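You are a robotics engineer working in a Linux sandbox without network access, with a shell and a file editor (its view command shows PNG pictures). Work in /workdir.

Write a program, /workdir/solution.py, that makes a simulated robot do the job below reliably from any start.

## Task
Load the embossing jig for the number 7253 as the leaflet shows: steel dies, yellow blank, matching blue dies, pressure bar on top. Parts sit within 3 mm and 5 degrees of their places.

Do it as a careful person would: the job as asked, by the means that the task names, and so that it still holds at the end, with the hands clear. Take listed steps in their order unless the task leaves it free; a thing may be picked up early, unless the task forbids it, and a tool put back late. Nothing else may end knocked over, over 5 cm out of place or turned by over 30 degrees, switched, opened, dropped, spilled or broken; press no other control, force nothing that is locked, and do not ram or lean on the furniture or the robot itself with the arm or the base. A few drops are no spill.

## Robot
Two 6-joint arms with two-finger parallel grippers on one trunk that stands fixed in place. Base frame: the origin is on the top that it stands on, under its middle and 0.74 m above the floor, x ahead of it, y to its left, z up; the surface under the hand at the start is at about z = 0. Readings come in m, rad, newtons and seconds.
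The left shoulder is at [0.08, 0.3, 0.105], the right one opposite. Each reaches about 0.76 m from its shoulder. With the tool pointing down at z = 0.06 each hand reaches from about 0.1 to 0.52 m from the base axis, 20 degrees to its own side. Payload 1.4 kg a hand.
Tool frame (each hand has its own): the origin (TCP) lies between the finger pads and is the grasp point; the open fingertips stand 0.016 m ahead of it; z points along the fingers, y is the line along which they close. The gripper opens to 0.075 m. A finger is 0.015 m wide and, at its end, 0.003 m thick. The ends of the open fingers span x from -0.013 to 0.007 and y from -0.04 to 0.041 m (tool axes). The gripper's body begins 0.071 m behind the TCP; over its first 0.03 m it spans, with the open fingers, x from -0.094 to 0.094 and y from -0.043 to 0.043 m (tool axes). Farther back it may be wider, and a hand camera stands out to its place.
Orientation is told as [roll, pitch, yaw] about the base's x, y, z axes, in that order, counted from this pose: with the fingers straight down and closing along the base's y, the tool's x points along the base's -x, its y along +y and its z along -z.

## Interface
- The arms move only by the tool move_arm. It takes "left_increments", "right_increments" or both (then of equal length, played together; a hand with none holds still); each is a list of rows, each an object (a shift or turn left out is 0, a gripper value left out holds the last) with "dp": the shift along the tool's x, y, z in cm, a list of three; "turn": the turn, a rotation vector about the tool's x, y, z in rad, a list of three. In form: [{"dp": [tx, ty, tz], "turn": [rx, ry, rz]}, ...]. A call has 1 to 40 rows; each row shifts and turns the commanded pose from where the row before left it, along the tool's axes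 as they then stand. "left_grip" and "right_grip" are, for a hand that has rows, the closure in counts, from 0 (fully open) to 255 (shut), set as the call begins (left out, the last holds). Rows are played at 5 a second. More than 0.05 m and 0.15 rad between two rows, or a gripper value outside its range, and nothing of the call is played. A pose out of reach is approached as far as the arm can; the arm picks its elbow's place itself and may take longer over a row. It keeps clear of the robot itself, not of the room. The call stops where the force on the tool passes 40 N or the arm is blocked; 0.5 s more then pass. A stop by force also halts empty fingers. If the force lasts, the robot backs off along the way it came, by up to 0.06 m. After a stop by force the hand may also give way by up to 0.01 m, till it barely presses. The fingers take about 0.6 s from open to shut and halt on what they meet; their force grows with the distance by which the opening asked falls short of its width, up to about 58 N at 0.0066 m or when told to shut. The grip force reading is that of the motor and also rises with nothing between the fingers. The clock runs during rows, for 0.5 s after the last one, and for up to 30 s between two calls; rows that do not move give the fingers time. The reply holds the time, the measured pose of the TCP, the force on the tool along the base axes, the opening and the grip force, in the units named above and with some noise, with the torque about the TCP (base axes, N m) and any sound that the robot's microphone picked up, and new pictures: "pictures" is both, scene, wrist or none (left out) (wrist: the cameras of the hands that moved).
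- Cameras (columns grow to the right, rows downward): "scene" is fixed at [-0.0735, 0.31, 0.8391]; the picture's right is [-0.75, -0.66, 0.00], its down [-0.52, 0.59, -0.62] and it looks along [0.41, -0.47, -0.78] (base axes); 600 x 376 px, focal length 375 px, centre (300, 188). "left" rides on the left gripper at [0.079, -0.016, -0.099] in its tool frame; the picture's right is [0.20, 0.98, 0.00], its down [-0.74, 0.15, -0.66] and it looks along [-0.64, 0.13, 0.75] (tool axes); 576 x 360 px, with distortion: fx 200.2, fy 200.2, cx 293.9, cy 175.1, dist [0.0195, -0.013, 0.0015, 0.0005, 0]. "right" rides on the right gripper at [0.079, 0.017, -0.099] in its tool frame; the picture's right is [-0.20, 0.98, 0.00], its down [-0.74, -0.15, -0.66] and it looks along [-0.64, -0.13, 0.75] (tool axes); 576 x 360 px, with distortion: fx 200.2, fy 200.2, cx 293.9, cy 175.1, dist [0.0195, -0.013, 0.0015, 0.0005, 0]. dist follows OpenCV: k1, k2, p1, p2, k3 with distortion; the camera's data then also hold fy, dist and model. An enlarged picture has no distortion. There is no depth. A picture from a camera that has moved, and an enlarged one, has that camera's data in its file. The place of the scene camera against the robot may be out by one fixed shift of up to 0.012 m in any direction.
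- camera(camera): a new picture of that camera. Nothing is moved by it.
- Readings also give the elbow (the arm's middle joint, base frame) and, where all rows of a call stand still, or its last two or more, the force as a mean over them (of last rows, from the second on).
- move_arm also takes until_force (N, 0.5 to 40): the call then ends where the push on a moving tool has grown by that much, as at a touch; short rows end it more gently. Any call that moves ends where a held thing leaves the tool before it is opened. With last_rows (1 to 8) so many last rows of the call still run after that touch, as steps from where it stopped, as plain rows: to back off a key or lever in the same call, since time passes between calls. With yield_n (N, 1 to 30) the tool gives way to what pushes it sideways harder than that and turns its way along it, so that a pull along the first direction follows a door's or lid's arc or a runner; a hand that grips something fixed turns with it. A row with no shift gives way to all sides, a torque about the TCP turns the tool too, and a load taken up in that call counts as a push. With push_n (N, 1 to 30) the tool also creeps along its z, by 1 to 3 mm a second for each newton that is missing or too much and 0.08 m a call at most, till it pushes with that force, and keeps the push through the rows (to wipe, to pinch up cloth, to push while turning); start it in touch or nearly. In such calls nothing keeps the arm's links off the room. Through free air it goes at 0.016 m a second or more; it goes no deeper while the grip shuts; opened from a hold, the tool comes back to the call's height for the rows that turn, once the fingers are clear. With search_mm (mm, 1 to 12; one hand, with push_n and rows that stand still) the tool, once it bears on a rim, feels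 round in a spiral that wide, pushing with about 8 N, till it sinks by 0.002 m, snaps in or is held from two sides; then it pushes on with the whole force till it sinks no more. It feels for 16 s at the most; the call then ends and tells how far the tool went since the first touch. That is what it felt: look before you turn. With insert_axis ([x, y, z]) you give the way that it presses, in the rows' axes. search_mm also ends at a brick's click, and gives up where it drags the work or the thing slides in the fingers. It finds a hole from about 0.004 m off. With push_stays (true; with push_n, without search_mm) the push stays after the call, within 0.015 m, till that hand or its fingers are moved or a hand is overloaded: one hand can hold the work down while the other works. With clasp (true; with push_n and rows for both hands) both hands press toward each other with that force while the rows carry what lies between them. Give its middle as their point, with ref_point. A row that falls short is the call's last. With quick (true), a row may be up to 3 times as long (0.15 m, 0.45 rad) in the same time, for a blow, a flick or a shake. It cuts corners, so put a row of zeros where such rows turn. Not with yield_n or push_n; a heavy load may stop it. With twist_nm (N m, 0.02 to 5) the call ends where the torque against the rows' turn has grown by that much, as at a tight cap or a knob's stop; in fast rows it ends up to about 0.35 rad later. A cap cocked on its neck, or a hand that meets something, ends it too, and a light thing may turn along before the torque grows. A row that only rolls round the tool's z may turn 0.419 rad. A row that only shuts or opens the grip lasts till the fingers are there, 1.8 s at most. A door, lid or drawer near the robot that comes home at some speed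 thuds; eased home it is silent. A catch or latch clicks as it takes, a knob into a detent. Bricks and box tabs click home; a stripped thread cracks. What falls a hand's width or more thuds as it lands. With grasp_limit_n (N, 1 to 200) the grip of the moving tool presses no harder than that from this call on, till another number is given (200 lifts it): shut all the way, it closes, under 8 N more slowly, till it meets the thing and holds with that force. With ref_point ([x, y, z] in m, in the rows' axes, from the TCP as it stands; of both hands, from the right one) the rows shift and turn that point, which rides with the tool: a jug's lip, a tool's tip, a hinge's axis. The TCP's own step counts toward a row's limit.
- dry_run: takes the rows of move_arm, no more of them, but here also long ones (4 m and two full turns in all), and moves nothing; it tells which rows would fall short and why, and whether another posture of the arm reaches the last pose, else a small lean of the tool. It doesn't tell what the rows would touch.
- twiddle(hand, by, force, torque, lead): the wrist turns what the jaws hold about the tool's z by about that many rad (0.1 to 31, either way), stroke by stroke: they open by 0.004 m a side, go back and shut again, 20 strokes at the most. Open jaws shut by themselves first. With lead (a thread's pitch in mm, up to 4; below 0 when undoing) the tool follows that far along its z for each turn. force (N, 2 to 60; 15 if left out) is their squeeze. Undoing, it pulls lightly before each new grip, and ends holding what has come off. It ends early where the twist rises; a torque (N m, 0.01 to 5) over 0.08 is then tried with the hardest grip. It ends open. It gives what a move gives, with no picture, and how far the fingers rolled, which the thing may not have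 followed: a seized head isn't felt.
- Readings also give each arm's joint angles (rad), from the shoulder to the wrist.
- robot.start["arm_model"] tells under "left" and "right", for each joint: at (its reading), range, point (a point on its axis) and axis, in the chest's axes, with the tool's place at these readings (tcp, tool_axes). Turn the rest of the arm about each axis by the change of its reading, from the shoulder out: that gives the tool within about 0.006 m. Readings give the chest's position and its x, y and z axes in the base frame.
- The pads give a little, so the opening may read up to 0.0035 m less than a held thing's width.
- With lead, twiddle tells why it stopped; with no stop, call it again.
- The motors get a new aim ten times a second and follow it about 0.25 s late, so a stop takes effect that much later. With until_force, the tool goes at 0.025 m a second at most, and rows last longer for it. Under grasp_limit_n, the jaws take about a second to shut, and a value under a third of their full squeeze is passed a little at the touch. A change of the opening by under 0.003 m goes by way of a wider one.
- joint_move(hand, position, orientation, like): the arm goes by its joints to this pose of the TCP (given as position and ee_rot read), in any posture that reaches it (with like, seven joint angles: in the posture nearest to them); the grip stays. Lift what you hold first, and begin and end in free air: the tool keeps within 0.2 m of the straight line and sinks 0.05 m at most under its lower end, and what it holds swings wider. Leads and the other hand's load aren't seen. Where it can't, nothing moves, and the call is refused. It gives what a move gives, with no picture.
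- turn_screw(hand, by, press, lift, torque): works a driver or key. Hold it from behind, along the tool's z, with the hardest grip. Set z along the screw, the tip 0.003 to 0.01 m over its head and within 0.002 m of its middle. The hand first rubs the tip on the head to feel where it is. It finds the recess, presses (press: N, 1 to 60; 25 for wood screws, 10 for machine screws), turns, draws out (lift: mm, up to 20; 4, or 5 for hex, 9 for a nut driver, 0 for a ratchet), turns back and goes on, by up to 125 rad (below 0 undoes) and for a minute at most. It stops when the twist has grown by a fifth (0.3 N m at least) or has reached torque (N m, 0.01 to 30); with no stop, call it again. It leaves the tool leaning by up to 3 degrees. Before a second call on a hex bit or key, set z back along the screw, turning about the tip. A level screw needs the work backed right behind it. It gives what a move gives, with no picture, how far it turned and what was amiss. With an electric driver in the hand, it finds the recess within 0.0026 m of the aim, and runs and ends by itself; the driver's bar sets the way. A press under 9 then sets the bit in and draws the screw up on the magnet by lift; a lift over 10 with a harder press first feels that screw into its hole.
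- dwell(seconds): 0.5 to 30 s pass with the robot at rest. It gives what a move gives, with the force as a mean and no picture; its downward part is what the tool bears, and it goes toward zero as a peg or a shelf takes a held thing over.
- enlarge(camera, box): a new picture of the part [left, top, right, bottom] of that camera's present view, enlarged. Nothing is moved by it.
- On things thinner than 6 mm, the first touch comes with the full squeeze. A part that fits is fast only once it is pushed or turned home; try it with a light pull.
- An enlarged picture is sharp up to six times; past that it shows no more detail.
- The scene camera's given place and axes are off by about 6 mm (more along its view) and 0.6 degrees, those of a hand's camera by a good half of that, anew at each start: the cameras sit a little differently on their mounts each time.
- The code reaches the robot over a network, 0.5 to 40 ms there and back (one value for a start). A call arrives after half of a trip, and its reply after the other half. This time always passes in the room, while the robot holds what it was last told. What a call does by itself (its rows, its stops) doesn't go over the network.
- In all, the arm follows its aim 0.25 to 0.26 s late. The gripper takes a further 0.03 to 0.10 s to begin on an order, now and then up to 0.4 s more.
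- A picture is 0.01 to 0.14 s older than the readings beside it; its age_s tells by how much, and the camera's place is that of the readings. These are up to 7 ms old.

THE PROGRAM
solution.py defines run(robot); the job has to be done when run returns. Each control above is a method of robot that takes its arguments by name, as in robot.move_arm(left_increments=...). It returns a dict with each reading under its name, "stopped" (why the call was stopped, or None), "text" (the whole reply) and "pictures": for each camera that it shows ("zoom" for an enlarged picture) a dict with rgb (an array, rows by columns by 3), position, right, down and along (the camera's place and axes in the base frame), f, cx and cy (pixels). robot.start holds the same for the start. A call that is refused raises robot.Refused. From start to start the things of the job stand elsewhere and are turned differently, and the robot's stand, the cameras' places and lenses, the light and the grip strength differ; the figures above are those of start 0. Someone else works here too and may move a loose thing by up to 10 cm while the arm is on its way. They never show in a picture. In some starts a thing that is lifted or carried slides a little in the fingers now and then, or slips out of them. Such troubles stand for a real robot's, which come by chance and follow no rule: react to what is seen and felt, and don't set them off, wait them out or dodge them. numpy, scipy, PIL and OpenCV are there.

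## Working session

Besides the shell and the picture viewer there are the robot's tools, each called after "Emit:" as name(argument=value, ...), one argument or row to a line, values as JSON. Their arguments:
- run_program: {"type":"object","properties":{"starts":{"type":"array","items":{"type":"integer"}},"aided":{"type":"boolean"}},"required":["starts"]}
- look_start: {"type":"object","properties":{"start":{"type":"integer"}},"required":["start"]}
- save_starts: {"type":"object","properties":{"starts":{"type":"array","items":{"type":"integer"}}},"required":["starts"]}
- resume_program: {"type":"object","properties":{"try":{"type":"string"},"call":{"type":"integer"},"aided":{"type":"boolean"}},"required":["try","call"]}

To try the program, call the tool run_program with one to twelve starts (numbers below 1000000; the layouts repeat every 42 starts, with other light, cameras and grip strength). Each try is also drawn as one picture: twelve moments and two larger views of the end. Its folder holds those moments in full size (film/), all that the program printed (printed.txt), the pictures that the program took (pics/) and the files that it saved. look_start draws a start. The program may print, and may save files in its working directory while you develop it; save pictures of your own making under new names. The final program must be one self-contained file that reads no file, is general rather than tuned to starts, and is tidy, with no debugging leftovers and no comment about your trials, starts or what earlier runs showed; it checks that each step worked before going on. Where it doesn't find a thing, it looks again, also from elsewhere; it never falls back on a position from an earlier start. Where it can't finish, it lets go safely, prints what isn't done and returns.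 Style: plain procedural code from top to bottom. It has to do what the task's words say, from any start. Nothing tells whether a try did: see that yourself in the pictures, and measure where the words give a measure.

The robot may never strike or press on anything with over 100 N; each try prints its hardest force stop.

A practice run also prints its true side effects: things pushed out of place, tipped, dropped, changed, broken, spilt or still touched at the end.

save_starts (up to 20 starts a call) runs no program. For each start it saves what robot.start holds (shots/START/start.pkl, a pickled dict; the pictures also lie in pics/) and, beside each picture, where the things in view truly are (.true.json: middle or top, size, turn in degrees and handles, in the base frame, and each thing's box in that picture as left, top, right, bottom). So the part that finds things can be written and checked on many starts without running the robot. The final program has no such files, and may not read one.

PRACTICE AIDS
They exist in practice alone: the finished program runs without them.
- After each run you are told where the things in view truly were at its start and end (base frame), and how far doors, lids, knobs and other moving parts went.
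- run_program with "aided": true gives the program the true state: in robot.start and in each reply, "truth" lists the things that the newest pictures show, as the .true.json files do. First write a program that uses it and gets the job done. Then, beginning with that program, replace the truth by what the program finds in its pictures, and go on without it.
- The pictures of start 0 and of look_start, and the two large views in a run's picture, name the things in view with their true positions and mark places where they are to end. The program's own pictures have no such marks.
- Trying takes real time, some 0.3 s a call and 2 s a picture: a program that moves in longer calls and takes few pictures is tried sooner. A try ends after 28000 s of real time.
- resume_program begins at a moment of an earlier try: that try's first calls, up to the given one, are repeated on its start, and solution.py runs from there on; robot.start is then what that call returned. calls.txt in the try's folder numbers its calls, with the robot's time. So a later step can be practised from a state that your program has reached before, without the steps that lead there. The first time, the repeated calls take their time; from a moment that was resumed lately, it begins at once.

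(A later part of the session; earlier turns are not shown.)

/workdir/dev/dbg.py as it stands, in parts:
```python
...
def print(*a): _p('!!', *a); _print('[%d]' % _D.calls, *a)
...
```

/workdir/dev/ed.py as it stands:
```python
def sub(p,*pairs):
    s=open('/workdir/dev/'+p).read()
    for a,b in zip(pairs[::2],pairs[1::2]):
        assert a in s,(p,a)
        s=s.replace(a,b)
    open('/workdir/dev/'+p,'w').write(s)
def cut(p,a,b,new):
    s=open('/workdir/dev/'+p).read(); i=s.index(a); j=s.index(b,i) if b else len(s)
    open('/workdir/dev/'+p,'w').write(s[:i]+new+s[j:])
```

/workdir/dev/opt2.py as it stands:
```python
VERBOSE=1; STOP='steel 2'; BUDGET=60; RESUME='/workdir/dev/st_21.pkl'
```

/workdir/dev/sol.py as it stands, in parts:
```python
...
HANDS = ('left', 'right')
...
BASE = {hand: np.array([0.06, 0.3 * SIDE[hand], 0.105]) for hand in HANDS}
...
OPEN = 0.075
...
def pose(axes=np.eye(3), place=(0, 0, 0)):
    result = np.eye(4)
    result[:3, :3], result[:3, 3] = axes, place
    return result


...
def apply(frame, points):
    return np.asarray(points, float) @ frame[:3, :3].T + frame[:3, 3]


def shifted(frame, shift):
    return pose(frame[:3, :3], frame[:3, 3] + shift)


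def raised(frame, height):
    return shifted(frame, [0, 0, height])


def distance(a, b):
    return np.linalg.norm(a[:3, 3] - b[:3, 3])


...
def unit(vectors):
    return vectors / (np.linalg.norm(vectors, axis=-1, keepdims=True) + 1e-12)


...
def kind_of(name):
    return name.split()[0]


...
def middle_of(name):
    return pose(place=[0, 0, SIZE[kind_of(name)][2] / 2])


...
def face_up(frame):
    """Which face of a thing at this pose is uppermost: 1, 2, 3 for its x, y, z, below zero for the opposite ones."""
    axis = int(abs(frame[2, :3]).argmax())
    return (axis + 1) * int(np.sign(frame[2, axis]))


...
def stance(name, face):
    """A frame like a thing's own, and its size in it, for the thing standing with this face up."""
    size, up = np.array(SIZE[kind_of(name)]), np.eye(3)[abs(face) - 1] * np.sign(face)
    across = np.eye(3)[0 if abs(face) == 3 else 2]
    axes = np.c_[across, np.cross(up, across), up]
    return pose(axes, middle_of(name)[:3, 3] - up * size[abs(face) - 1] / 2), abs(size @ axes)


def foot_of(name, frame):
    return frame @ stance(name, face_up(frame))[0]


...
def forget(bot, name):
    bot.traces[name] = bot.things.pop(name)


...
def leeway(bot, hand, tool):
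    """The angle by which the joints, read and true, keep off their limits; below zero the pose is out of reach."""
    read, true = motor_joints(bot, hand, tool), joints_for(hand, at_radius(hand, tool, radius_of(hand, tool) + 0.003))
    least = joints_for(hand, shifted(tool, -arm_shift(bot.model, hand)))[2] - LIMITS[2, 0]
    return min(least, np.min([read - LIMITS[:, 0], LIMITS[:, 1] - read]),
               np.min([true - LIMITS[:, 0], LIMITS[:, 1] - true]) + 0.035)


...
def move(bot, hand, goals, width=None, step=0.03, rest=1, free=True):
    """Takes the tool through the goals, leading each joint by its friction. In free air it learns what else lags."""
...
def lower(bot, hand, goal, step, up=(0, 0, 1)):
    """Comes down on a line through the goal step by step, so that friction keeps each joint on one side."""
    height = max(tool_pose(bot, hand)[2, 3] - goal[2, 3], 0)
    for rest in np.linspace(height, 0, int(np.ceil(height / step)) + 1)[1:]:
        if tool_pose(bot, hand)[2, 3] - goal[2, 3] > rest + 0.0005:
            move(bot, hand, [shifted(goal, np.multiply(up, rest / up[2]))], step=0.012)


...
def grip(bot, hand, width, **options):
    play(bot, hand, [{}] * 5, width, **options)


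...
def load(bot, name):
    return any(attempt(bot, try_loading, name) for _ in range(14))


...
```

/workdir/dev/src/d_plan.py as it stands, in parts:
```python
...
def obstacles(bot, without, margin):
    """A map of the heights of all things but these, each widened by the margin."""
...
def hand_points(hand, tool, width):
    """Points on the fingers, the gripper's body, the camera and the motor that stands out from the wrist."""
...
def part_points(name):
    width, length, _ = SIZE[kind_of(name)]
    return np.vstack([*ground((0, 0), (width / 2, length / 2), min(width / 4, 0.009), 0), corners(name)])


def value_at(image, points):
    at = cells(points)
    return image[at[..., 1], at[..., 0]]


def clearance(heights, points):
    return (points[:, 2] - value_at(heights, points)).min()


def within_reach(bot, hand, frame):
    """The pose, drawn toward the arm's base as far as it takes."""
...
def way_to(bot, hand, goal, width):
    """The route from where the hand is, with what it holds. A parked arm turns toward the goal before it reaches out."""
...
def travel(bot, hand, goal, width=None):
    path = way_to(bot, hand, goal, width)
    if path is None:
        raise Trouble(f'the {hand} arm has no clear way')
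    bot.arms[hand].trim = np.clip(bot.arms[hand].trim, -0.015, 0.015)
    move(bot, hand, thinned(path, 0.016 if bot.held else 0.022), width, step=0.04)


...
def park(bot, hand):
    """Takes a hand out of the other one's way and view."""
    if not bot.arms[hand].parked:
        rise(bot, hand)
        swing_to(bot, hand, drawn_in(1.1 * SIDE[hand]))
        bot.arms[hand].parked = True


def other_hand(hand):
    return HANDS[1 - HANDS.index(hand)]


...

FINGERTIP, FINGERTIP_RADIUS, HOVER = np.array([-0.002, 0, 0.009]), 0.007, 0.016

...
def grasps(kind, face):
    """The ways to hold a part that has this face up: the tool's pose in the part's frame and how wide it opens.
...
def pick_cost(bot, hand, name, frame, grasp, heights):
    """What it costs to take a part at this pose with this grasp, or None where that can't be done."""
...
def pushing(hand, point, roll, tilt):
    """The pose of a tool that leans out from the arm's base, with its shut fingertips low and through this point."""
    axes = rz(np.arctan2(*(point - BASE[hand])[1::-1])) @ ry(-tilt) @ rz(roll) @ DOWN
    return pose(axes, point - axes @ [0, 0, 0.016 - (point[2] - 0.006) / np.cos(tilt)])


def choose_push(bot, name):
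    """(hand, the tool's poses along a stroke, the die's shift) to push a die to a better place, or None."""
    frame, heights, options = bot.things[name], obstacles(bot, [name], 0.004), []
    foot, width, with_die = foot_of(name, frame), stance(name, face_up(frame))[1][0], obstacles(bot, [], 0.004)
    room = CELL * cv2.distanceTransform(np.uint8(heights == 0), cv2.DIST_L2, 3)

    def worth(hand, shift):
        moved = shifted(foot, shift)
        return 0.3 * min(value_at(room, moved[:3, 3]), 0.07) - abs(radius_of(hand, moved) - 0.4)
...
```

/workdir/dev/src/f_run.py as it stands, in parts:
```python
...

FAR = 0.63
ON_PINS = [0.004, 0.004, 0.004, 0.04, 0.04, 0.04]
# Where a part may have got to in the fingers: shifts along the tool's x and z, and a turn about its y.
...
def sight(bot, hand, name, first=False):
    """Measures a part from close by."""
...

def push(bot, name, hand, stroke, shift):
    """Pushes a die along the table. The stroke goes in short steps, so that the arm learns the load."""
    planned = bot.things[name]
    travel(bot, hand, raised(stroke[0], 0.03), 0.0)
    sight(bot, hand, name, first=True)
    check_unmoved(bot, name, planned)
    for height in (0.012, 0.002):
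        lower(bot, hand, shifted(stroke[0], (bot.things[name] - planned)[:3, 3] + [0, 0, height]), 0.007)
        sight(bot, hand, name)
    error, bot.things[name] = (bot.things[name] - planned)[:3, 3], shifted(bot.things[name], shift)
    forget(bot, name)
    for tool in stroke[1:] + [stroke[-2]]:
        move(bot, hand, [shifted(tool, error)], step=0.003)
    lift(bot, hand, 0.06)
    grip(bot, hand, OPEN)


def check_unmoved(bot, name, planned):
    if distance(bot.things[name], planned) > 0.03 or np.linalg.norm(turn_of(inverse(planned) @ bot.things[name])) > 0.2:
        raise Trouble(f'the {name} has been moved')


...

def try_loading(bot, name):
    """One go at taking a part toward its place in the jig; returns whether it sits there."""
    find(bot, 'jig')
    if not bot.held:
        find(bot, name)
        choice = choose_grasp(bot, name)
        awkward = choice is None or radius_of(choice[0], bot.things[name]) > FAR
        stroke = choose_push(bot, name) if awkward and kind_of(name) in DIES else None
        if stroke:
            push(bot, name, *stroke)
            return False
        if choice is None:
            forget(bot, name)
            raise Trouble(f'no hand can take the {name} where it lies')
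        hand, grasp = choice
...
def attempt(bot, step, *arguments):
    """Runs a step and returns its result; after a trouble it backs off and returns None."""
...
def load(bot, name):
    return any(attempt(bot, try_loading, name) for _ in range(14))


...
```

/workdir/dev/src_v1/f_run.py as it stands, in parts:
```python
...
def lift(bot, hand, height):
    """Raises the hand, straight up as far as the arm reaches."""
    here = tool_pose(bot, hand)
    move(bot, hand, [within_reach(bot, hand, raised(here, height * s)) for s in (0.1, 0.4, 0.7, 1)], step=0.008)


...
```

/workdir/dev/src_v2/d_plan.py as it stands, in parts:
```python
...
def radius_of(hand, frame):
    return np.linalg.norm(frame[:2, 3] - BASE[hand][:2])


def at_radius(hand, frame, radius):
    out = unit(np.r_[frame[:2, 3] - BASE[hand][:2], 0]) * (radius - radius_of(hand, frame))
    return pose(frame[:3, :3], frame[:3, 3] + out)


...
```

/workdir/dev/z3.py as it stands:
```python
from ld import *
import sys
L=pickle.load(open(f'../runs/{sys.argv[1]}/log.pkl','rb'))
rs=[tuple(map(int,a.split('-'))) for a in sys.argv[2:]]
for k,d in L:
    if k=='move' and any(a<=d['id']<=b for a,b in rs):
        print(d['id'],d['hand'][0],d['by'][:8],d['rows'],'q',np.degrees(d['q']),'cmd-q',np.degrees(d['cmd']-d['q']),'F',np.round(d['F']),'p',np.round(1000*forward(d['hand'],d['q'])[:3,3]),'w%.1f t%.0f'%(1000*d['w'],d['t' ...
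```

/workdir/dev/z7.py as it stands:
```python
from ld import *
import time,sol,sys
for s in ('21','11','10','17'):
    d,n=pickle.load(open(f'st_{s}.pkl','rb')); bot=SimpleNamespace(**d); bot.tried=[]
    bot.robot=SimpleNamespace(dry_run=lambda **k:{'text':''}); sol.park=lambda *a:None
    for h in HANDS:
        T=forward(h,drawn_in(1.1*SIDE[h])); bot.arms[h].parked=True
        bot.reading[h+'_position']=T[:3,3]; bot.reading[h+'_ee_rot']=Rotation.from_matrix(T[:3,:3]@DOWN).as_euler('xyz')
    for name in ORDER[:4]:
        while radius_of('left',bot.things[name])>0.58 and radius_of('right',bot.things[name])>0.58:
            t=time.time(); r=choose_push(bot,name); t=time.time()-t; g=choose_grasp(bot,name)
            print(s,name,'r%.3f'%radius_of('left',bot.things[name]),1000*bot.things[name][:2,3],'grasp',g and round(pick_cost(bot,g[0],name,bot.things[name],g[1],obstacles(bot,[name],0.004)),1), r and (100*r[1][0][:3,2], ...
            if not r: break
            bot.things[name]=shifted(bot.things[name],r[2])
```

View /workdir/dev/o1.png

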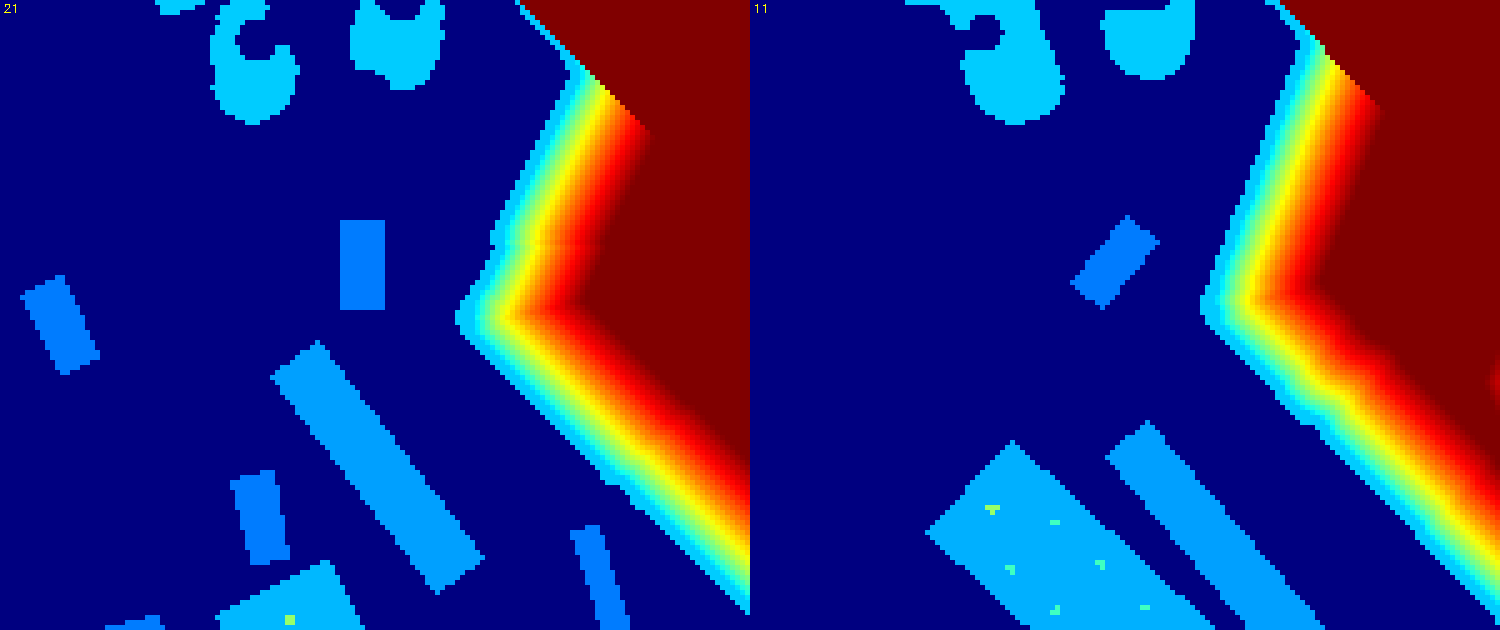

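View /workdir/runs/021_start11/film.png

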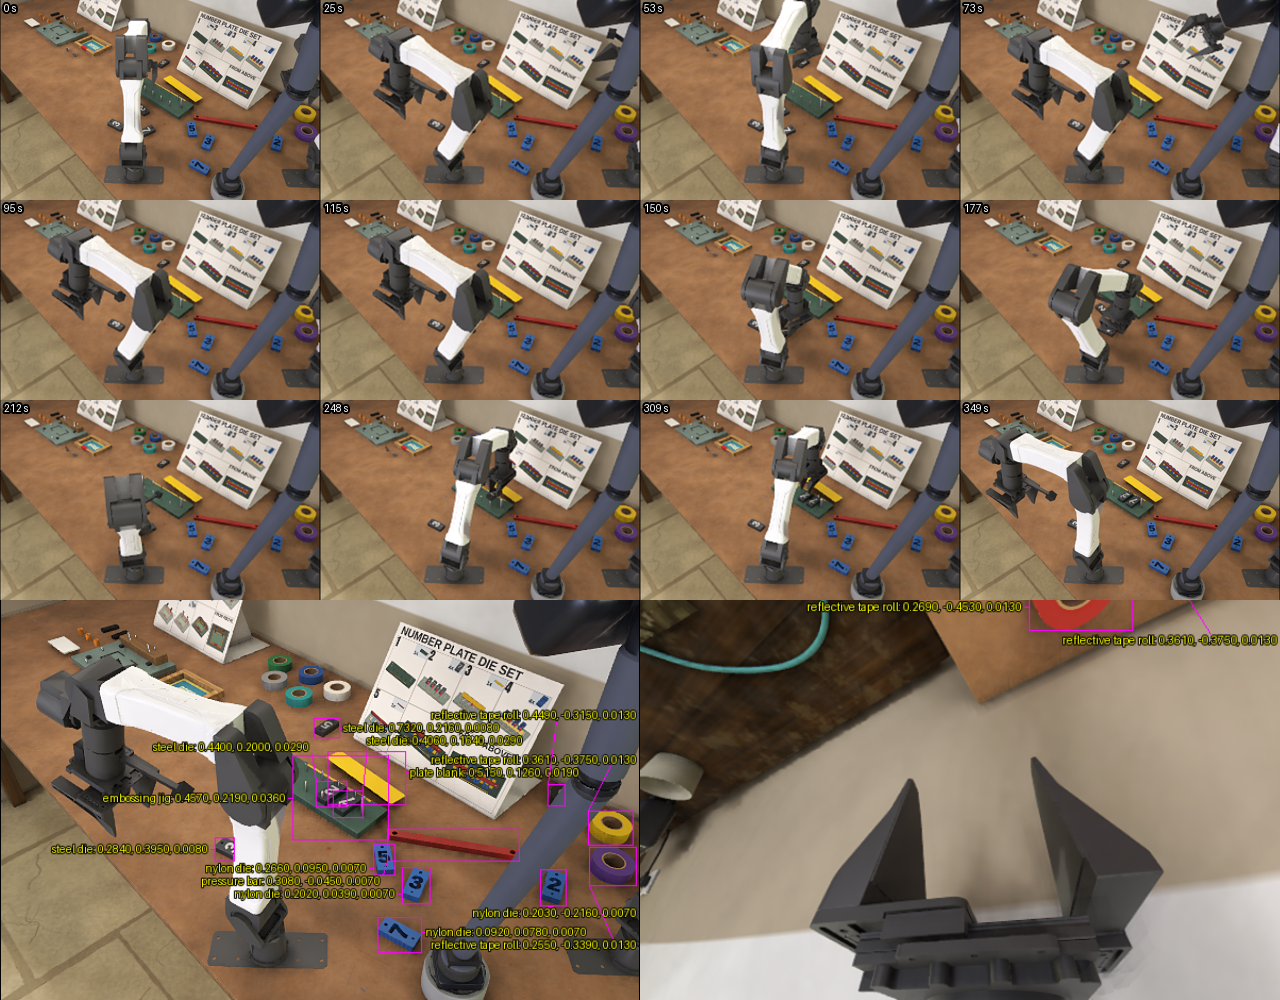

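```bash
cd /workdir/dev; python - <<'E'
from ed import *
cut('src/d_plan.py','def choose_push',None,'''def stroke_for(bot, hand, touch, way, length, back, heights):
    """The tool's poses for a push that begins a little way back from the point of touch, or None."""
    for tilt, roll in product(np.arange(0.1, 1.1, 0.05), (1.5, -1.5)):
        first = pushing(hand, touch - back * way, roll, tilt)
        if leeway(bot, hand, at_radius(hand, raised(first, 0.03), radius_of(hand, first) + 0.006)) > 0.04:
            stroke = [pushing(hand, touch + s * way, roll, tilt) for s in np.arange(-back, length + 0.004, 0.008)]
            points = np.vstack([hand_points(hand, tool, 0) for tool in stroke[::2] + stroke[-1:]])
            points[points[:, 2] > 0.018, 2] -= 0.008
            if clearance(heights, points) > 0 and all(leeway(bot, hand, tool) > 0.04 for tool in stroke):
                return stroke
    return None


def pushes_from(bot, hand, name, frame, heights):
    """(shift, stroke) for the pushes on a long side of a die, aimed a little ahead of its middle."""
    foot, width = foot_of(name, frame), stance(name, face_up(frame))[1][0]
    for side, slant, length in product((-1, 1), np.radians([0, 15, -15, 30, -30]), (0.03, 0.06)):
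        way = foot[:3, :3] @ [-side * np.cos(slant), np.sin(slant), 0]
        swept = np.vstack([apply(frame, part_points(name)) + s * length * way for s in np.linspace(0.2, 1, 9)])
        if value_at(heights, swept).max() == 0:
            touch = apply(foot, [side * (width / 2 + 0.006), -0.75 * width * np.tan(slant), 0.012])
            back = 0.012 + 0.016 * max(side * foot[:3, 0] @ unit(touch - BASE[hand]), 0)
            stroke = stroke_for(bot, hand, touch, way, length, back, heights)
            if stroke:
                yield length * way, stroke


def choose_push(bot, name):
    """(hand, stroke, shift) for the first of the pushes that take a die to where it is easy to grasp, or None."""
    start, heights = bot.things[name], obstacles(bot, [name], 0.004)
    hand = min(HANDS, key=lambda hand: radius_of(hand, start))
    plain, wide = [way for way in grasps(kind_of(name), face_up(start)) if way.cost < 5], obstacles(bot, [name], 0.01)
    queue, seen = [(0, 0, start, None)], []
    while queue and len(seen) < 30:
        _, count, frame, first = queue.pop(int(np.argmin([entry[0] for entry in queue])))
        if any(distance(frame, other) < 0.012 for other in seen):
            continue
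        seen.append(frame)
        if first and any((pick_cost(bot, hand, name, frame, grasp, wide) or 99) < 12 for grasp in plain):
            return first
        for shift, stroke in pushes_from(bot, hand, name, frame, heights):
            moved = shifted(frame, shift)
            if first or way_to(bot, hand, raised(stroke[0], 0.03), 0):
                queue.append((abs(radius_of(hand, moved) - 0.4) + 0.02 * count, count + 1, moved,
                              first or (hand, stroke, shift)))
    return None
''')
sub('src/f_run.py','''    planned = bot.things[name]
    travel(bot, hand, raised(stroke[0], 0.03), 0.0)
''','''    planned = bot.things[name]
    park(bot, other_hand(hand))
    travel(bot, hand, raised(stroke[0], 0.03), 0.0)
''')
E
./build.sh; python z7.py
```

```text
21 steel 7 r0.685 [739.  206.5] grasp None (array([ 73.8, -14.1, -66. ]), array([-23.4, -97.1,  -5.3]), 7, array([ 0.4, 30. ,  0. ])) 5.2s
21 steel 7 r0.682 [739.4 236.5] grasp None (array([ 71. , -10.5, -69.7]), array([-19.5, -98. ,  -5.1]), 10, array([30.7, 51.6,  0. ])) 5.1s
21 steel 7 r0.710 [770.1 288. ] grasp None (array([ 84. ,  -5.4, -54. ]), array([ 2.6, 99.8, -6. ]), 10, array([-14.8,  58.2,   0. ])) 2.7s
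21 steel 7 r0.697 [755.3 346.2] grasp None None 5.7s
21 steel 3 r0.646 [688.9 449.7] grasp 6.7 (array([ 70.5,  13.5, -69.7]), array([ 13.9, -98.9,  -5.1]), 10, array([-49.5,  33.9,   0. ])) 0.5s
21 steel 3 r0.608 [639.4 483.6] grasp 4.4 (array([ 54.6,  14.4, -82.5]), array([ 19.7, -98. ,  -4. ]), 10, array([-49.5,  33.9,   0. ])) 0.4s
11 steel 5 r0.686 [739.5 206.4] grasp None (array([ 86.2,  -9.4, -49.8]), array([-14.3, -98.8,  -6.1]), 7, array([-28.2, -10.3,   0. ])) 0.9s
11 steel 5 r0.660 [711.3 196.1] grasp 10.8 (array([ 77.7,  -9.9, -62.2]), array([-17. , -98.4,  -5.5]), 7, array([-28.2, -10.3,   0. ])) 0.7s
11 steel 5 r0.633 [683.1 185.8] grasp 12.0 (array([ 63.9,  -8. , -76.5]), array([-17.8, -98.3,  -4.6]), 7, array([-19.3, -23. ,   0. ])) 0.5s
11 steel 5 r0.619 [663.8 162.9] grasp 8.4 (array([ 59.6, -10.6, -79.6]), array([-22.9, -97.2,  -4.3]), 7, array([-24.6, -17.2,   0. ])) 0.4s
11 steel 5 r0.599 [639.3 145.6] grasp 4.4 (array([ 51.2, -10.4, -85.3]), array([-25.7, -96.6,  -3.7]), 7, array([-19.3, -23. ,   0. ])) 0.1s
11 steel 5 r0.587 [620.  122.6] grasp 4.3 (array([ 46.4, -12. , -87.8]), array([-31. , -95. ,  -3.4]), 11, array([-49.1, -34.4,   0. ])) 0.1s
10 steel 3 r0.629 [688.7 308.2] grasp 5.6 (array([ 64.3,   3.7, -76.5]), array([  0.3, -99.9,  -4.6]), 11, array([-42.1, -42.8,  -0. ])) 0.5s
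10 steel 3 r0.588 [646.6 265.4] grasp 4.3 (array([ 52.3,  -0.5, -85.3]), array([ -6.9, -99.7,  -3.7]), 10, array([-42.1, -42.8,  -0. ])) 0.4s
17 steel 3 r0.590 [646.2 371.2] grasp 6.3 (array([ 56.1,   6.1, -82.5]), array([  5. , -99.8,  -4. ]), 12, array([-60. ,   1.6,  -0. ])) 0.5s
```

```bash
cd /workdir/dev; cat > z9.py <<'E'
from ld import *
d,n=pickle.load(open(f'st_21.pkl','rb')); bot=SimpleNamespace(**d); bot.tried=[]
name='steel 7'; hand='left'; heights=obstacles(bot,[name],0.004); print(bot.things['blank'][:3,3])
for sh in ([0,0,0],[0,0.03,0],[0,0.06,0],[0,0.09,0],[-0.03,0.11,0]):
    frame=shifted(bot.things[name],sh); foot,width=frame,0.032; print('at',1000*frame[:2,3], 'grasp',min((pick_cost(bot,hand,name,frame,g,heights) or 99) for g in grasps('steel',3)))
    for side,slant,length in product((-1,1),np.radians([0,15,-15,30,-30]),(0.03,0.06)):
        way=foot[:3,:3]@[-side*np.cos(slant),np.sin(slant),0]
        if way[0]>0.1 or way[1]<0: continue
        swept=np.vstack([apply(frame,part_points(name))+s*length*way for s in np.linspace(0.2,1,9)])
        touch=apply(foot,[side*(width/2+0.006),-0.75*width*np.tan(slant),0.012]); back=0.012; out=[]
        for roll in (1.5,-1.5):
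          for tilt in np.arange(0.1,1.1,0.05):
            first=pushing(hand,touch-back*way,roll,tilt)
            if leeway(bot,hand,at_radius(hand,raised(first,0.03),radius_of(hand,first)+0.006))>0.04:
                stroke=[pushing(hand,touch+s*way,roll,tilt) for s in np.arange(-back,length+0.004,0.008)]
                P=np.vstack([hand_points(hand,t,0) for t in stroke]); c=P[:,2]-value_at(heights,P); c[value_at(heights,P)==0]=1; i=c.argmin()
                out.append('roll %.1f tilt %.0f clear %.0f pt %d %s'%(roll,np.degrees(tilt),1000*c[i],i%len(hand_points(hand,first,0)),1000*P[i])); break
        print('  ',1000*length*way[:2],'swept',value_at(heights,swept).max()>0,*out)
E
python z9.py
```

```text
[0.6 0.2 0. ]
at [739.  206.5] grasp 99
   [ 0.4 30. ] swept False roll 1.5 tilt 49 clear 9 pt 96 [652.3 220.9  29.7] roll -1.5 tilt 49 clear -24 pt 54 [697.7  88.  102.1]
   [ 0.8 60. ] swept False roll 1.5 tilt 49 clear 7 pt 110 [647.7 218.2  28.1] roll -1.5 tilt 49 clear -24 pt 54 [697.7  88.  102.1]
   [-7.4 29.1] swept False roll 1.5 tilt 52 clear -10 pt 126 [678.   85.9  88.8] roll -1.5 tilt 52 clear -38 pt 53 [694.2  89.5  88.7]
   [-14.8  58.2] swept False roll 1.5 tilt 52 clear -10 pt 126 [678.   85.9  88.8] roll -1.5 tilt 52 clear -38 pt 53 [694.2  89.5  88.7]
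   [-14.7  26.2] swept False roll 1.5 tilt 54 clear -13 pt 126 [685.5  87.2  85.6] roll -1.5 tilt 54 clear -36 pt 52 [692.9  91.4  74.2]
   [-29.3  52.3] swept True roll 1.5 tilt 54 clear -13 pt 126 [685.5  87.2  85.6] roll -1.5 tilt 54 clear -36 pt 52 [692.9  91.4  74.2]
at [739.  236.5] grasp 99
   [ 0.4 30. ] swept False roll 1.5 tilt 49 clear 7 pt 110 [647.6 223.4  28.1] roll -1.5 tilt 46 clear 12 pt 104 [654.3 241.6  32.9]
   [ 0.8 60. ] swept False roll 1.5 tilt 49 clear 7 pt 110 [647.6 223.4  28.1] roll -1.5 tilt 46 clear 12 pt 104 [654.3 241.6  32.9]
   [-7.4 29.1] swept False roll 1.5 tilt 49 clear 7 pt 110 [646.7 222.6  28.1] roll -1.5 tilt 49 clear 7 pt 104 [663.2 241.8  28.1]
   [-14.8  58.2] swept False roll 1.5 tilt 49 clear 5 pt 47 [676.7 240.5  26.4] roll -1.5 tilt 49 clear 7 pt 39 [680.7 245.2  27.9]
   [-14.7  26.2] swept False roll 1.5 tilt 52 clear 2 pt 110 [647.  220.2  23.3] roll -1.5 tilt 52 clear 2 pt 104 [673.1 242.6  23.3]
   [-29.3  52.3] swept False roll 1.5 tilt 52 clear 2 pt 47 [673.1 236.5  23.2] roll -1.5 tilt 52 clear 2 pt 104 [673.1 242.6  23.3]
at [739.  266.5] grasp 16.916745807260945
   [ 0.4 30. ] swept False roll 1.5 tilt 46 clear 12 pt 110 [647.7 221.6  32.9] roll -1.5 tilt 46 clear 12 pt 104 [652.7 267.9  32.9]
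   [ 0.8 60. ] swept False roll 1.5 tilt 46 clear 12 pt 110 [647.7 221.6  32.9] roll -1.5 tilt 46 clear 12 pt 104 [652.7 267.9  32.9]
   [-7.4 29.1] swept False roll 1.5 tilt 49 clear 7 pt 110 [652.8 228.3  28.1] roll -1.5 tilt 49 clear 7 pt 104 [661.6 268.1  28.1]
   [-14.8  58.2] swept False roll 1.5 tilt 49 clear 7 pt 110 [652.8 228.3  28.1] roll -1.5 tilt 49 clear 7 pt 104 [661.6 268.1  28.1]
   [-14.7  26.2] swept False roll 1.5 tilt 52 clear 2 pt 110 [659.  227.9  23.3] roll -1.5 tilt 52 clear 3 pt 97 [670.8 253.5  24.1]
   [-29.3  52.3] swept False roll 1.5 tilt 52 clear 2 pt 110 [659.  227.9  23.3] roll -1.5 tilt 52 clear 3 pt 97 [670.8 253.5  24.1]
at [739.  296.5] grasp 16.878750643465533
   [ 0.4 30. ] swept False roll 1.5 tilt 46 clear 8 pt 47 [681.5 245.4  29.5] roll -1.5 tilt 46 clear 13 pt 97 [651.1 278.6  33.7]
   [ 0.8 60. ] swept False roll 1.5 tilt 46 clear 8 pt 47 [681.5 245.4  29.5] roll -1.5 tilt 46 clear 13 pt 97 [651.1 278.6  33.7]
   [-7.4 29.1] swept False roll 1.5 tilt 49 clear 7 pt 110 [657.2 240.9  28.1] roll -1.5 tilt 49 clear 9 pt 90 [659.9 263.3  29.7]
   [-14.8  58.2] swept False roll 1.5 tilt 49 clear 7 pt 110 [657.2 240.9  28.1] roll -1.5 tilt 49 clear 9 pt 90 [659.9 263.3  29.7]
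   [-14.7  26.2] swept False roll 1.5 tilt 52 clear 2 pt 110 [667.4 241.8  23.3] roll -1.5 tilt 52 clear 5 pt 83 [669.8 248.7  25.8]
   [-29.3  52.3] swept False roll 1.5 tilt 52 clear 2 pt 110 [667.4 241.8  23.3] roll -1.5 tilt 52 clear 5 pt 83 [669.8 248.7  25.8]
at [709.  316.5] grasp 9.207681648136571
   [ 0.4 30. ] swept False roll 1.5 tilt 37 clear 18 pt 47 [654.6 263.7  38.5] roll -1.5 tilt 37 clear 19 pt 39 [656.5 275.6  39.7]
   [ 0.8 60. ] swept False roll 1.5 tilt 37 clear 18 pt 47 [654.6 263.7  38.5] roll -1.5 tilt 37 clear 19 pt 39 [656.5 275.6  39.7]
   [-7.4 29.1] swept False roll 1.5 tilt 40 clear 15 pt 47 [663.1 264.   35.6] roll -1.5 tilt 40 clear 17 pt 37 [665.7 247.4  38.2]
   [-14.8  58.2] swept False roll 1.5 tilt 40 clear 15 pt 47 [663.1 264.   35.6] roll -1.5 tilt 40 clear 17 pt 37 [665.7 247.4  38.2]
   [-14.7  26.2] swept False roll 1.5 tilt 43 clear 17 pt 110 [639.7 259.2  37.6] roll -1.5 tilt 43 clear 14 pt 37 [675.1 248.4  35.3]
   [-29.3  52.3] swept False roll 1.5 tilt 43 clear 17 pt 110 [639.7 259.2  37.6] roll -1.5 tilt 43 clear 14 pt 37 [675.1 248.4  35.3]
```

```bash
cd /workdir/dev; python - <<'E'
from ed import *
sub('src/d_plan.py','points[points[:, 2] > 0.018, 2] -= 0.008','points[points[:, 2] > 0.018, 2] -= 0.005',"np.arange(0.1, 1.1, 0.05), (1.5, -1.5)","np.arange(0.1, 1.1, 0.03), (1.5, -1.5)",
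"raised(first, 0.03), radius_of(hand, first) + 0.006)","raised(first, 0.02), radius_of(hand, first) + 0.004)",
"""        if value_at(heights, swept).max() == 0:
            touch""","""        if value_at(heights, swept).max() == 0 and radius_of(hand, shifted(frame, length * way)) < max(FAR, radius_of(hand, frame)):
            touch""",
"if first or way_to(bot, hand, raised(stroke[0], 0.03), 0):","if first or way_to(bot, hand, within_reach(bot, hand, raised(stroke[0], 0.03)), 0):",
"FINGERTIP, FINGERTIP_RADIUS, HOVER = np.array([-0.002, 0, 0.009]), 0.007, 0.016","FINGERTIP, FINGERTIP_RADIUS, HOVER, FAR = np.array([-0.002, 0, 0.009]), 0.007, 0.016, 0.63")
sub('src/f_run.py',"FAR = 0.63\n","","travel(bot, hand, raised(stroke[0], 0.03), 0.0)","travel(bot, hand, within_reach(bot, hand, raised(stroke[0], 0.03)), 0.0)")
E
./build.sh; python z7.py | head -8;  sed -i 's/BUDGET=60/BUDGET=260/' opt2.py; ./build.sh dbg.py opt2.py
```

```text
21 steel 7 r0.685 [739.  206.5] grasp None (array([ 71.8, -13.8, -68.2]), array([-23.5, -97.1,  -5.2]), 10, array([ 0.8, 60. ,  0. ])) 1.2s
21 steel 7 r0.681 [739.8 266.5] grasp None (array([ 76.7,  -7.4, -63.7]), array([ 5. , 99.7, -5.5]), 10, array([-29.3,  52.3,   0. ])) 1.0s
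21 steel 7 r0.651 [710.4 318.8] grasp 9.2 (array([ 66.7,  -1.4, -74.5]), array([ -7.3, -99.6,  -4.7]), 10, array([-29.3,  52.3,   0. ])) 0.9s
21 steel 7 r0.625 [681.1 371.1] grasp 5.6 (array([ 58.9,   9.7, -80.2]), array([ 10.5, -99.4,  -4.2]), 10, array([-30.7, -51.6,  -0. ])) 0.4s
21 steel 7 r0.591 [650.5 319.6] grasp 4.3 (array([ 47.1,  -1. , -88.2]), array([ -8.4, -99.6,  -3.3]), 10, array([-29.3,  52.3,   0. ])) 0.4s
21 steel 3 r0.646 [688.9 449.7] grasp 9.2 (array([ 67.7,  12.9, -72.5]), array([ 13.7, -98.9,  -4.9]), 10, array([-49.5,  33.9,   0. ])) 0.4s
21 steel 3 r0.608 [639.4 483.6] grasp 4.4 (array([ 53. ,  13.9, -83.6]), array([ 19.7, -98. ,  -3.9]), 10, array([-49.5,  33.9,   0. ])) 0.9s
11 steel 5 r0.686 [739.5 206.4] grasp None (array([ 85.2,  -9.3, -51.5]), array([-14.4, -98.8,  -6.1]), 7, array([-28.2, -10.3,   0. ])) 1.3s
```

Emit:
resume_program(
  try="021_start21",
  call=119,
  aided=true,
)

```text
start 21: the program ran to its end; ended at 319 s after 103 calls; force stops 0; side effects: none; picture: runs/026_start21/film.png
truly, at the start (base frame, m): embossing jig middle [0.327, 0.209, 0.036], turned -152.0 degrees; plate blank middle [0.578, 0.203, 0.019], turned -142.0 degrees; pressure bar middle [0.408, -0.01, 0.007], turned -163.0 degrees; steel die middle [0.739, 0.216, 0.008], turned 90.0 degrees; steel die middle [0.435, 0.403, 0.008], turned -164.0 degrees; steel die middle [0.536, 0.295, 0.008], turned 102.0 degrees; steel die middle [0.686, 0.456, 0.008], turned 116.0 degrees; nylon die middle [0.075, 0.049, 0.007], turned -124.0 degrees; nylon die middle [0.145, -0.211, 0.007], turned 83.0 degrees; nylon die middle [0.208, 0.04, 0.007], turned 33.0 degrees; nylon die middle [0.1, 0.139, 0.007], turned 59.0 degrees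; reflective tape roll middle [0.255, -0.339, 0.013], turned 135.0 degrees; reflective tape roll middle [0.361, -0.375, 0.013], turned 135.0 degrees; reflective tape roll middle [0.449, -0.315, 0.013], turned 135.0 degrees; reflective tape roll middle [0.269, -0.453, 0.013], turned 135.0 degrees; reflective tape roll middle [0.17, -0.41, 0.013], turned 135.0 degrees
truly, at the end (base frame, m): embossing jig middle [0.327, 0.209, 0.036], turned -152.0 degrees; plate blank middle [0.578, 0.203, 0.019], turned -142.0 degrees; pressure bar middle [0.408, -0.01, 0.007], turned -163.0 degrees; steel die middle [0.739, 0.216, 0.008], turned 90.0 degrees; steel die middle [0.435, 0.403, 0.008], turned -164.0 degrees; steel die middle [0.536, 0.295, 0.008], turned 102.0 degrees; steel die middle [0.686, 0.456, 0.008], turned 116.0 degrees; nylon die middle [0.075, 0.049, 0.007], turned -124.0 degrees; nylon die middle [0.145, -0.211, 0.007], turned 83.0 degrees; nylon die middle [0.208, 0.04, 0.007], turned 33.0 degrees; nylon die middle [0.1, 0.139, 0.007], turned 59.0 degrees; reflective tape roll middle [0.17, -0.41, 0.013], turned 135.0 degrees; reflective tape roll middle [0.269, -0.453, 0.013], turned 135.0 degrees; reflective tape roll middle [0.255, -0.339, 0.013], turned 135.0 degrees; reflective tape roll middle [0.361, -0.375, 0.013], turned 135.0 degrees; reflective tape roll middle [0.449, -0.315, 0.013], turned 135.0 degrees
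[123] The steel 7 does not lie where it was seen.
[130] The steel 7 does not lie where it was seen.
[137] The steel 7 does not lie where it was seen.
[149] The steel 7 does not lie where it was seen.
[156] The steel 7 does not lie where it was seen.
[163] The steel 7 does not lie where it was seen.
[170] The steel 7 does not lie where it was seen.
[177] The steel 7 does not lie where it was seen.
[184] The steel 7 does not lie where it was seen.
[191] The steel 7 does not lie where it was seen.
[198] The steel 7 does not lie where it was seen.
[205] The steel 7 does not lie where it was seen.
[212] The steel 7 does not lie where it was seen.
[219] The steel 7 does not lie where it was seen.
[222] Not done: steel 7, steel 2, steel 5, steel 3, blank, blue 7, blue 2, blue 5, blue 3, bar.
```

```bash
cd /workdir/dev; cat ../runs/026_start21/dbg.txt | cut -c1-190; python z3.py 026_start21 128-140 | cut -c1-150
```

```text
[119    0] === LOAD steel 7 call 119
[119    1] PUSH steel 7 left z-axis [ 71.8 -13.8 -68.2] x [-23.5 -97.1  -5.2] n 10 shift [ 0.8 60.   0. ] at [739.  206.5   0. ] r[-0.  0.] y89.3
[123   15] !! The steel 7 does not lie where it was seen.
[127   22]  NEAR left steel 7 [733.8 208.8  -0.6] r[-0.2 -1.2] y89.0 tilt 1 TRUE[739 216 z0 y90 t0] q0.93
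[128   22] GRASP steel 7 left cost 19.1 span 32 z-axis [-21.8 -67.6 -70.4] at [733.8 208.8  -0.6] r[-0.2 -1.2] y89.0
[128   23] PUSH steel 7 left z-axis [ 75.8 -14.1 -63.7] x [-22.7 -97.2  -5.5] n 7 shift [-7.3 29.1 -0.2] at [733.8 208.8  -0.6] r[-0.2 -1.2] y89.0
[130   27] !! The steel 7 does not lie where it was seen.
[134   33]  NEAR left steel 7 [733.8 209.   -0.9] r[-0.2 -1.2] y89.1 tilt 1 TRUE[739 216 z0 y90 t0] q0.92
[135   34] GRASP steel 7 left cost 19.1 span 32 z-axis [-21.8 -67.6 -70.4] at [733.8 209.   -0.9] r[-0.2 -1.2] y89.1
[135   35] PUSH steel 7 left z-axis [ 75.8 -14.1 -63.7] x [-22.7 -97.2  -5.5] n 7 shift [-7.3 29.1 -0.2] at [733.8 209.   -0.9] r[-0.2 -1.2] y89.1
[137   39] !! The steel 7 does not lie where it was seen.
[141   44]  NEAR left steel 7 [733.8 209.5  -0.7] r[-0.1 -1.4] y89.0 tilt 1 TRUE[739 216 z0 y90 t0] q0.92
[142   45] GRASP steel 7 left cost 19.1 span 32 z-axis [-21.8 -67.6 -70.4] at [733.8 209.5  -0.7] r[-0.1 -1.4] y89.0
[142   45] PUSH steel 7 left z-axis [ 73.9 -13.7 -66. ] x [-22.8 -97.2  -5.3] n 10 shift [-14.5  58.2  -0.5] at [733.8 209.5  -0.7] r[-0.1 -1.4] y89.0
[144   48]  sight [733.6 209.1  -0.6] r[0. 0.] y89.2 TRUE[739 216 z0 y90 t0] tool [-35.1  -3.5  63.3] q0.93
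[149   52] !! The steel 7 does not lie where it was seen.
[153   58]  NEAR left steel 7 [733.8 209.1   1.4] r[-0.  -1.1] y89.3 tilt 1 TRUE[739 216 z0 y90 t0] q0.94
[154   58] GRASP steel 7 left cost 19.1 span 32 z-axis [-21.8 -67.6 -70.4] at [733.8 209.1   1.4] r[-0.  -1.1] y89.3
[154   59] PUSH steel 7 left z-axis [ 69.8 -13.2 -70.4] x [-23.4 -97.1  -5. ] n 10 shift [ 0.8 60.  -0. ] at [733.8 209.1   1.4] r[-0.  -1.1] y89.3
[156   62] !! The steel 7 does not lie where it was seen.
[160   68]  NEAR left steel 7 [734.6 208.8   1.6] r[-0.2 -1.4] y89.1 tilt 1 TRUE[739 216 z0 y90 t0] q0.94
[161   69] GRASP steel 7 left cost 19.1 span 32 z-axis [-21.8 -67.6 -70.4] at [734.6 208.8   1.6] r[-0.2 -1.4] y89.1
[161   69] PUSH steel 7 left z-axis [ 69.8 -13.2 -70.4] x [-23.4 -97.1  -5. ] n 10 shift [ 1.  60.  -0.2] at [734.6 208.8   1.6] r[-0.2 -1.4] y89.1
[163   73] !! The steel 7 does not lie where it was seen.
[167   80]  NEAR left steel 7 [734.3 207.7   1.3] r[-0.2 -1.2] y89.1 tilt 1 TRUE[739 216 z0 y90 t0] q0.94
[168   81] GRASP steel 7 left cost 19.1 span 32 z-axis [-21.8 -67.6 -70.4] at [734.3 207.7   1.3] r[-0.2 -1.2] y89.1
[168   81] PUSH steel 7 left z-axis [ 69.8 -13.3 -70.4] x [-23.6 -97.   -5. ] n 10 shift [ 1.  60.  -0.2] at [734.3 207.7   1.3] r[-0.2 -1.2] y89.1
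[170   85] !! The steel 7 does not lie where it was seen.
[174   91]  NEAR left steel 7 [734.3 208.4   1.2] r[-0.2 -1.2] y89.1 tilt 1 TRUE[739 216 z0 y90 t0] q0.93
[175   92] GRASP steel 7 left cost 19.1 span 32 z-axis [-21.8 -67.6 -70.4] at [734.3 208.4   1.2] r[-0.2 -1.2] y89.1
[175   93] PUSH steel 7 left z-axis [ 69.8 -13.3 -70.4] x [-23.5 -97.1  -5. ] n 10 shift [ 1.  60.  -0.1] at [734.3 208.4   1.2] r[-0.2 -1.2] y89.1
[177   96] !! The steel 7 does not lie where it was seen.
[181  102]  NEAR left steel 7 [734.8 208.5   1.4] r[-0.1 -1.4] y89.2 tilt 1 TRUE[739 216 z0 y90 t0] q0.93
[182  103] GRASP steel 7 left cost 19.1 span 32 z-axis [-21.8 -67.6 -70.4] at [734.8 208.5   1.4] r[-0.1 -1.4] y89.2
[182  104] PUSH steel 7 left z-axis [ 69.8 -13.2 -70.4] x [-23.5 -97.1  -5. ] n 10 shift [ 0.9 60.  -0.1] at [734.8 208.5   1.4] r[-0.1 -1.4] y89.2
[184  108] !! The steel 7 does not lie where it was seen.
[188  114]  NEAR left steel 7 [734.6 208.7   1.2] r[-0.2 -1.4] y89.1 tilt 1 TRUE[739 216 z0 y90 t0] q0.93
[189  115] GRASP steel 7 left cost 19.1 span 32 z-axis [-21.8 -67.6 -70.4] at [734.6 208.7   1.2] r[-0.2 -1.4] y89.1
[189  115] PUSH steel 7 left z-axis [ 69.8 -13.2 -70.4] x [-23.5 -97.1  -5. ] n 10 shift [ 0.9 60.  -0.2] at [734.6 208.7   1.2] r[-0.2 -1.4] y89.1
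[191  118] !! The steel 7 does not lie where it was seen.
[195  125]  NEAR left steel 7 [734.7 209.1   1.8] r[-0.2 -1.3] y89.2 tilt 1 TRUE[739 216 z0 y90 t0] q0.94
[196  126] GRASP steel 7 left cost 19.1 span 32 z-axis [-21.8 -67.6 -70.4] at [734.7 209.1   1.8] r[-0.2 -1.3] y89.2
[196  127] PUSH steel 7 left z-axis [ 71.8 -13.6 -68.2] x [-23.3 -97.1  -5.2] n 10 shift [ 0.9 60.  -0.2] at [734.7 209.1   1.8] r[-0.2 -1.3] y89.2
[198  130] !! The steel 7 does not lie where it was seen.
[202  137]  NEAR left steel 7 [734.7 208.6   1.5] r[-0.2 -1.4] y89.1 tilt 1 TRUE[739 216 z0 y90 t0] q0.91
[203  138] GRASP steel 7 left cost 19.1 span 32 z-axis [-21.8 -67.6 -70.4] at [734.7 208.6   1.5] r[-0.2 -1.4] y89.1
[203  138] PUSH steel 7 left z-axis [ 69.8 -13.2 -70.4] x [-23.5 -97.1  -5. ] n 10 shift [ 1.  60.  -0.2] at [734.7 208.6   1.5] r[-0.2 -1.4] y89.1
[205  142] !! The steel 7 does not lie where it was seen.
[209  149]  NEAR left steel 7 [734.6 207.7   1.3] r[-0.2 -1.3] y89.0 tilt 1 TRUE[739 216 z0 y90 t0] q0.93
[210  150] GRASP steel 7 left cost 19.1 span 32 z-axis [-21.8 -67.6 -70.4] at [734.6 207.7   1.3] r[-0.2 -1.3] y89.0
[210  150] PUSH steel 7 left z-axis [ 69.8 -13.3 -70.4] x [-23.6 -97.   -5. ] n 10 shift [ 1.1 60.  -0.2] at [734.6 207.7   1.3] r[-0.2 -1.3] y89.0
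[212  155] !! The steel 7 does not lie where it was seen.
[216  162]  NEAR left steel 7 [734.5 209.    1.4] r[-0.2 -1.3] y89.2 tilt 1 TRUE[739 216 z0 y90 t0] q0.94
[217  163] GRASP steel 7 left cost 19.1 span 32 z-axis [-21.8 -67.6 -70.4] at [734.5 209.    1.4] r[-0.2 -1.3] y89.2
[217  163] PUSH steel 7 left z-axis [ 69.8 -13.2 -70.4] x [-23.4 -97.1  -5. ] n 10 shift [ 0.9 60.  -0.1] at [734.5 209.    1.4] r[-0.2 -1.3] y89.2
[219  167] !! The steel 7 does not lie where it was seen.
[222  175] !! Not done: steel 7, steel 2, steel 5, steel 3, blank, blue 7, blue 2, blue 5, blue 3, bar.
[222  175] end
129 l travel 8 q [-5.5 63.6 41.9 22.9 -3.9 78.5] cmd-q [-0.   0.9  0.1 -0.2 -0.3  0.4] F [1. 0. 2.] p [740. 180.  60.] w0.1 t222
131 l lift 11 q [-5.5 63.5 29.2 35.5 -3.9 78.6] cmd-q [ 0.  -0.7 -0.6  0.6 -0.3  0.1] F [ 1.  1. -0.] p [736. 181. 118.] w0.1 t225
136 l travel 10 q [-5.5 63.9 42.5 22.7 -4.1 78.7] cmd-q [ 0.   1.2 -0.9  0.4 -0.2  0.3] F [-2.  1.  1.] p [739. 180.  54.] w0.1 t229
138 l lift 11 q [-5.4 63.6 30.9 34.9 -4.3 78.7] cmd-q [ 0.1 -0.8 -1.3  1.1 -0.1  0.2] F [ 1.  0. -1.] p [734. 180. 106.] w0.1 t232
```

```bash
cd /workdir/dev; python - <<'E'
from ed import *
cut('src/f_run.py','def push(','def check_unmoved','''def push(bot, name, hand, stroke, shift):
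    """Pushes a die along the table. The stroke goes in short steps, so that the arm learns the load."""
    planned = bot.things[name]
    park(bot, other_hand(hand))
    over = pose(stroke[0][:3, :3], (planned @ middle_of(name))[:3, 3] + [0, 0, 0.05] - 0.02 * stroke[0][:3, 0])
    travel(bot, hand, within_reach(bot, hand, shifted(over, -0.015 * over[:3, 2])), 0.0)
    sight(bot, hand, name, first=True)
    check_unmoved(bot, name, planned)
    stroke = [shifted(tool, (foot_of(name, bot.things[name]) - foot_of(name, planned))[:3, 3]) for tool in stroke]
    move(bot, hand, [within_reach(bot, hand, raised(stroke[0], 0.025))], step=0.008)
    lower(bot, hand, raised(stroke[0], 0.001), 0.005)
    bot.things[name] = shifted(bot.things[name], shift)
    forget(bot, name)
    for tool in stroke[1:] + [stroke[-2]]:
        move(bot, hand, [tool], step=0.003)
    lift(bot, hand, 0.06)
    grip(bot, hand, OPEN)


''')
sub('src/f_run.py',"def try_loading(bot, name):","def try_loading(bot, name, goes):","choice is None or radius_of(choice[0], bot.things[name]) > FAR","choice is None or (goes < 7 and radius_of(choice[0], bot.things[name]) > FAR)",
"any(attempt(bot, try_loading, name) for _ in range(14))","any(attempt(bot, try_loading, name, goes) for goes in range(18))")
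E
./build.sh dbg.py opt2.py
```

```text
(no output)
```

Emit:
resume_program(
  try="021_start21",
  call=119,
  aided=true,
)

```text
start 21: the program ran to its end; ended at 425 s after 172 calls; force stops 0; side effects: none; picture: runs/027_start21/film.png
truly, at the start (base frame, m): embossing jig middle [0.327, 0.209, 0.036], turned -152.0 degrees; plate blank middle [0.578, 0.203, 0.019], turned -142.0 degrees; pressure bar middle [0.408, -0.01, 0.007], turned -163.0 degrees; steel die middle [0.739, 0.216, 0.008], turned 90.0 degrees; steel die middle [0.435, 0.403, 0.008], turned -164.0 degrees; steel die middle [0.536, 0.295, 0.008], turned 102.0 degrees; steel die middle [0.686, 0.456, 0.008], turned 116.0 degrees; nylon die middle [0.075, 0.049, 0.007], turned -124.0 degrees; nylon die middle [0.145, -0.211, 0.007], turned 83.0 degrees; nylon die middle [0.208, 0.04, 0.007], turned 33.0 degrees; nylon die middle [0.1, 0.139, 0.007], turned 59.0 degrees; reflective tape roll middle [0.255, -0.339, 0.013], turned 135.0 degrees; reflective tape roll middle [0.361, -0.375, 0.013], turned 135.0 degrees; reflective tape roll middle [0.449, -0.315, 0.013], turned 135.0 degrees; reflective tape roll middle [0.269, -0.453, 0.013], turned 135.0 degrees; reflective tape roll middle [0.17, -0.41, 0.013], turned 135.0 degrees
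truly, at the end (base frame, m): embossing jig middle [0.327, 0.209, 0.036], turned -152.0 degrees; plate blank middle [0.578, 0.203, 0.019], turned -142.0 degrees; pressure bar middle [0.408, -0.01, 0.007], turned -163.0 degrees; steel die middle [0.394, 0.243, 0.029], turned -152.0 degrees; steel die middle [0.435, 0.403, 0.008], turned -164.0 degrees; steel die middle [0.536, 0.295, 0.008], turned 102.0 degrees; steel die middle [0.669, 0.508, 0.008], turned 106.0 degrees; nylon die middle [0.075, 0.049, 0.007], turned -124.0 degrees; nylon die middle [0.145, -0.211, 0.007], turned 83.0 degrees; nylon die middle [0.208, 0.04, 0.007], turned 33.0 degrees; nylon die middle [0.1, 0.139, 0.007], turned 59.0 degrees; wooden batten middle [0.578, 0.203, 0.009], turned -142.0 degrees; reflective tape roll middle [0.17, -0.41, 0.013], turned 135.0 degrees; reflective tape roll middle [0.269, -0.453, 0.013], turned 135.0 degrees; reflective tape roll middle [0.255, -0.339, 0.013], turned 135.0 degrees; reflective tape roll middle [0.361, -0.375, 0.013], turned 135.0 degrees
[139] The left arm has not got to its goal.
[165] The left arm has not got to its goal.
[188] The left arm has not got to its goal.
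```

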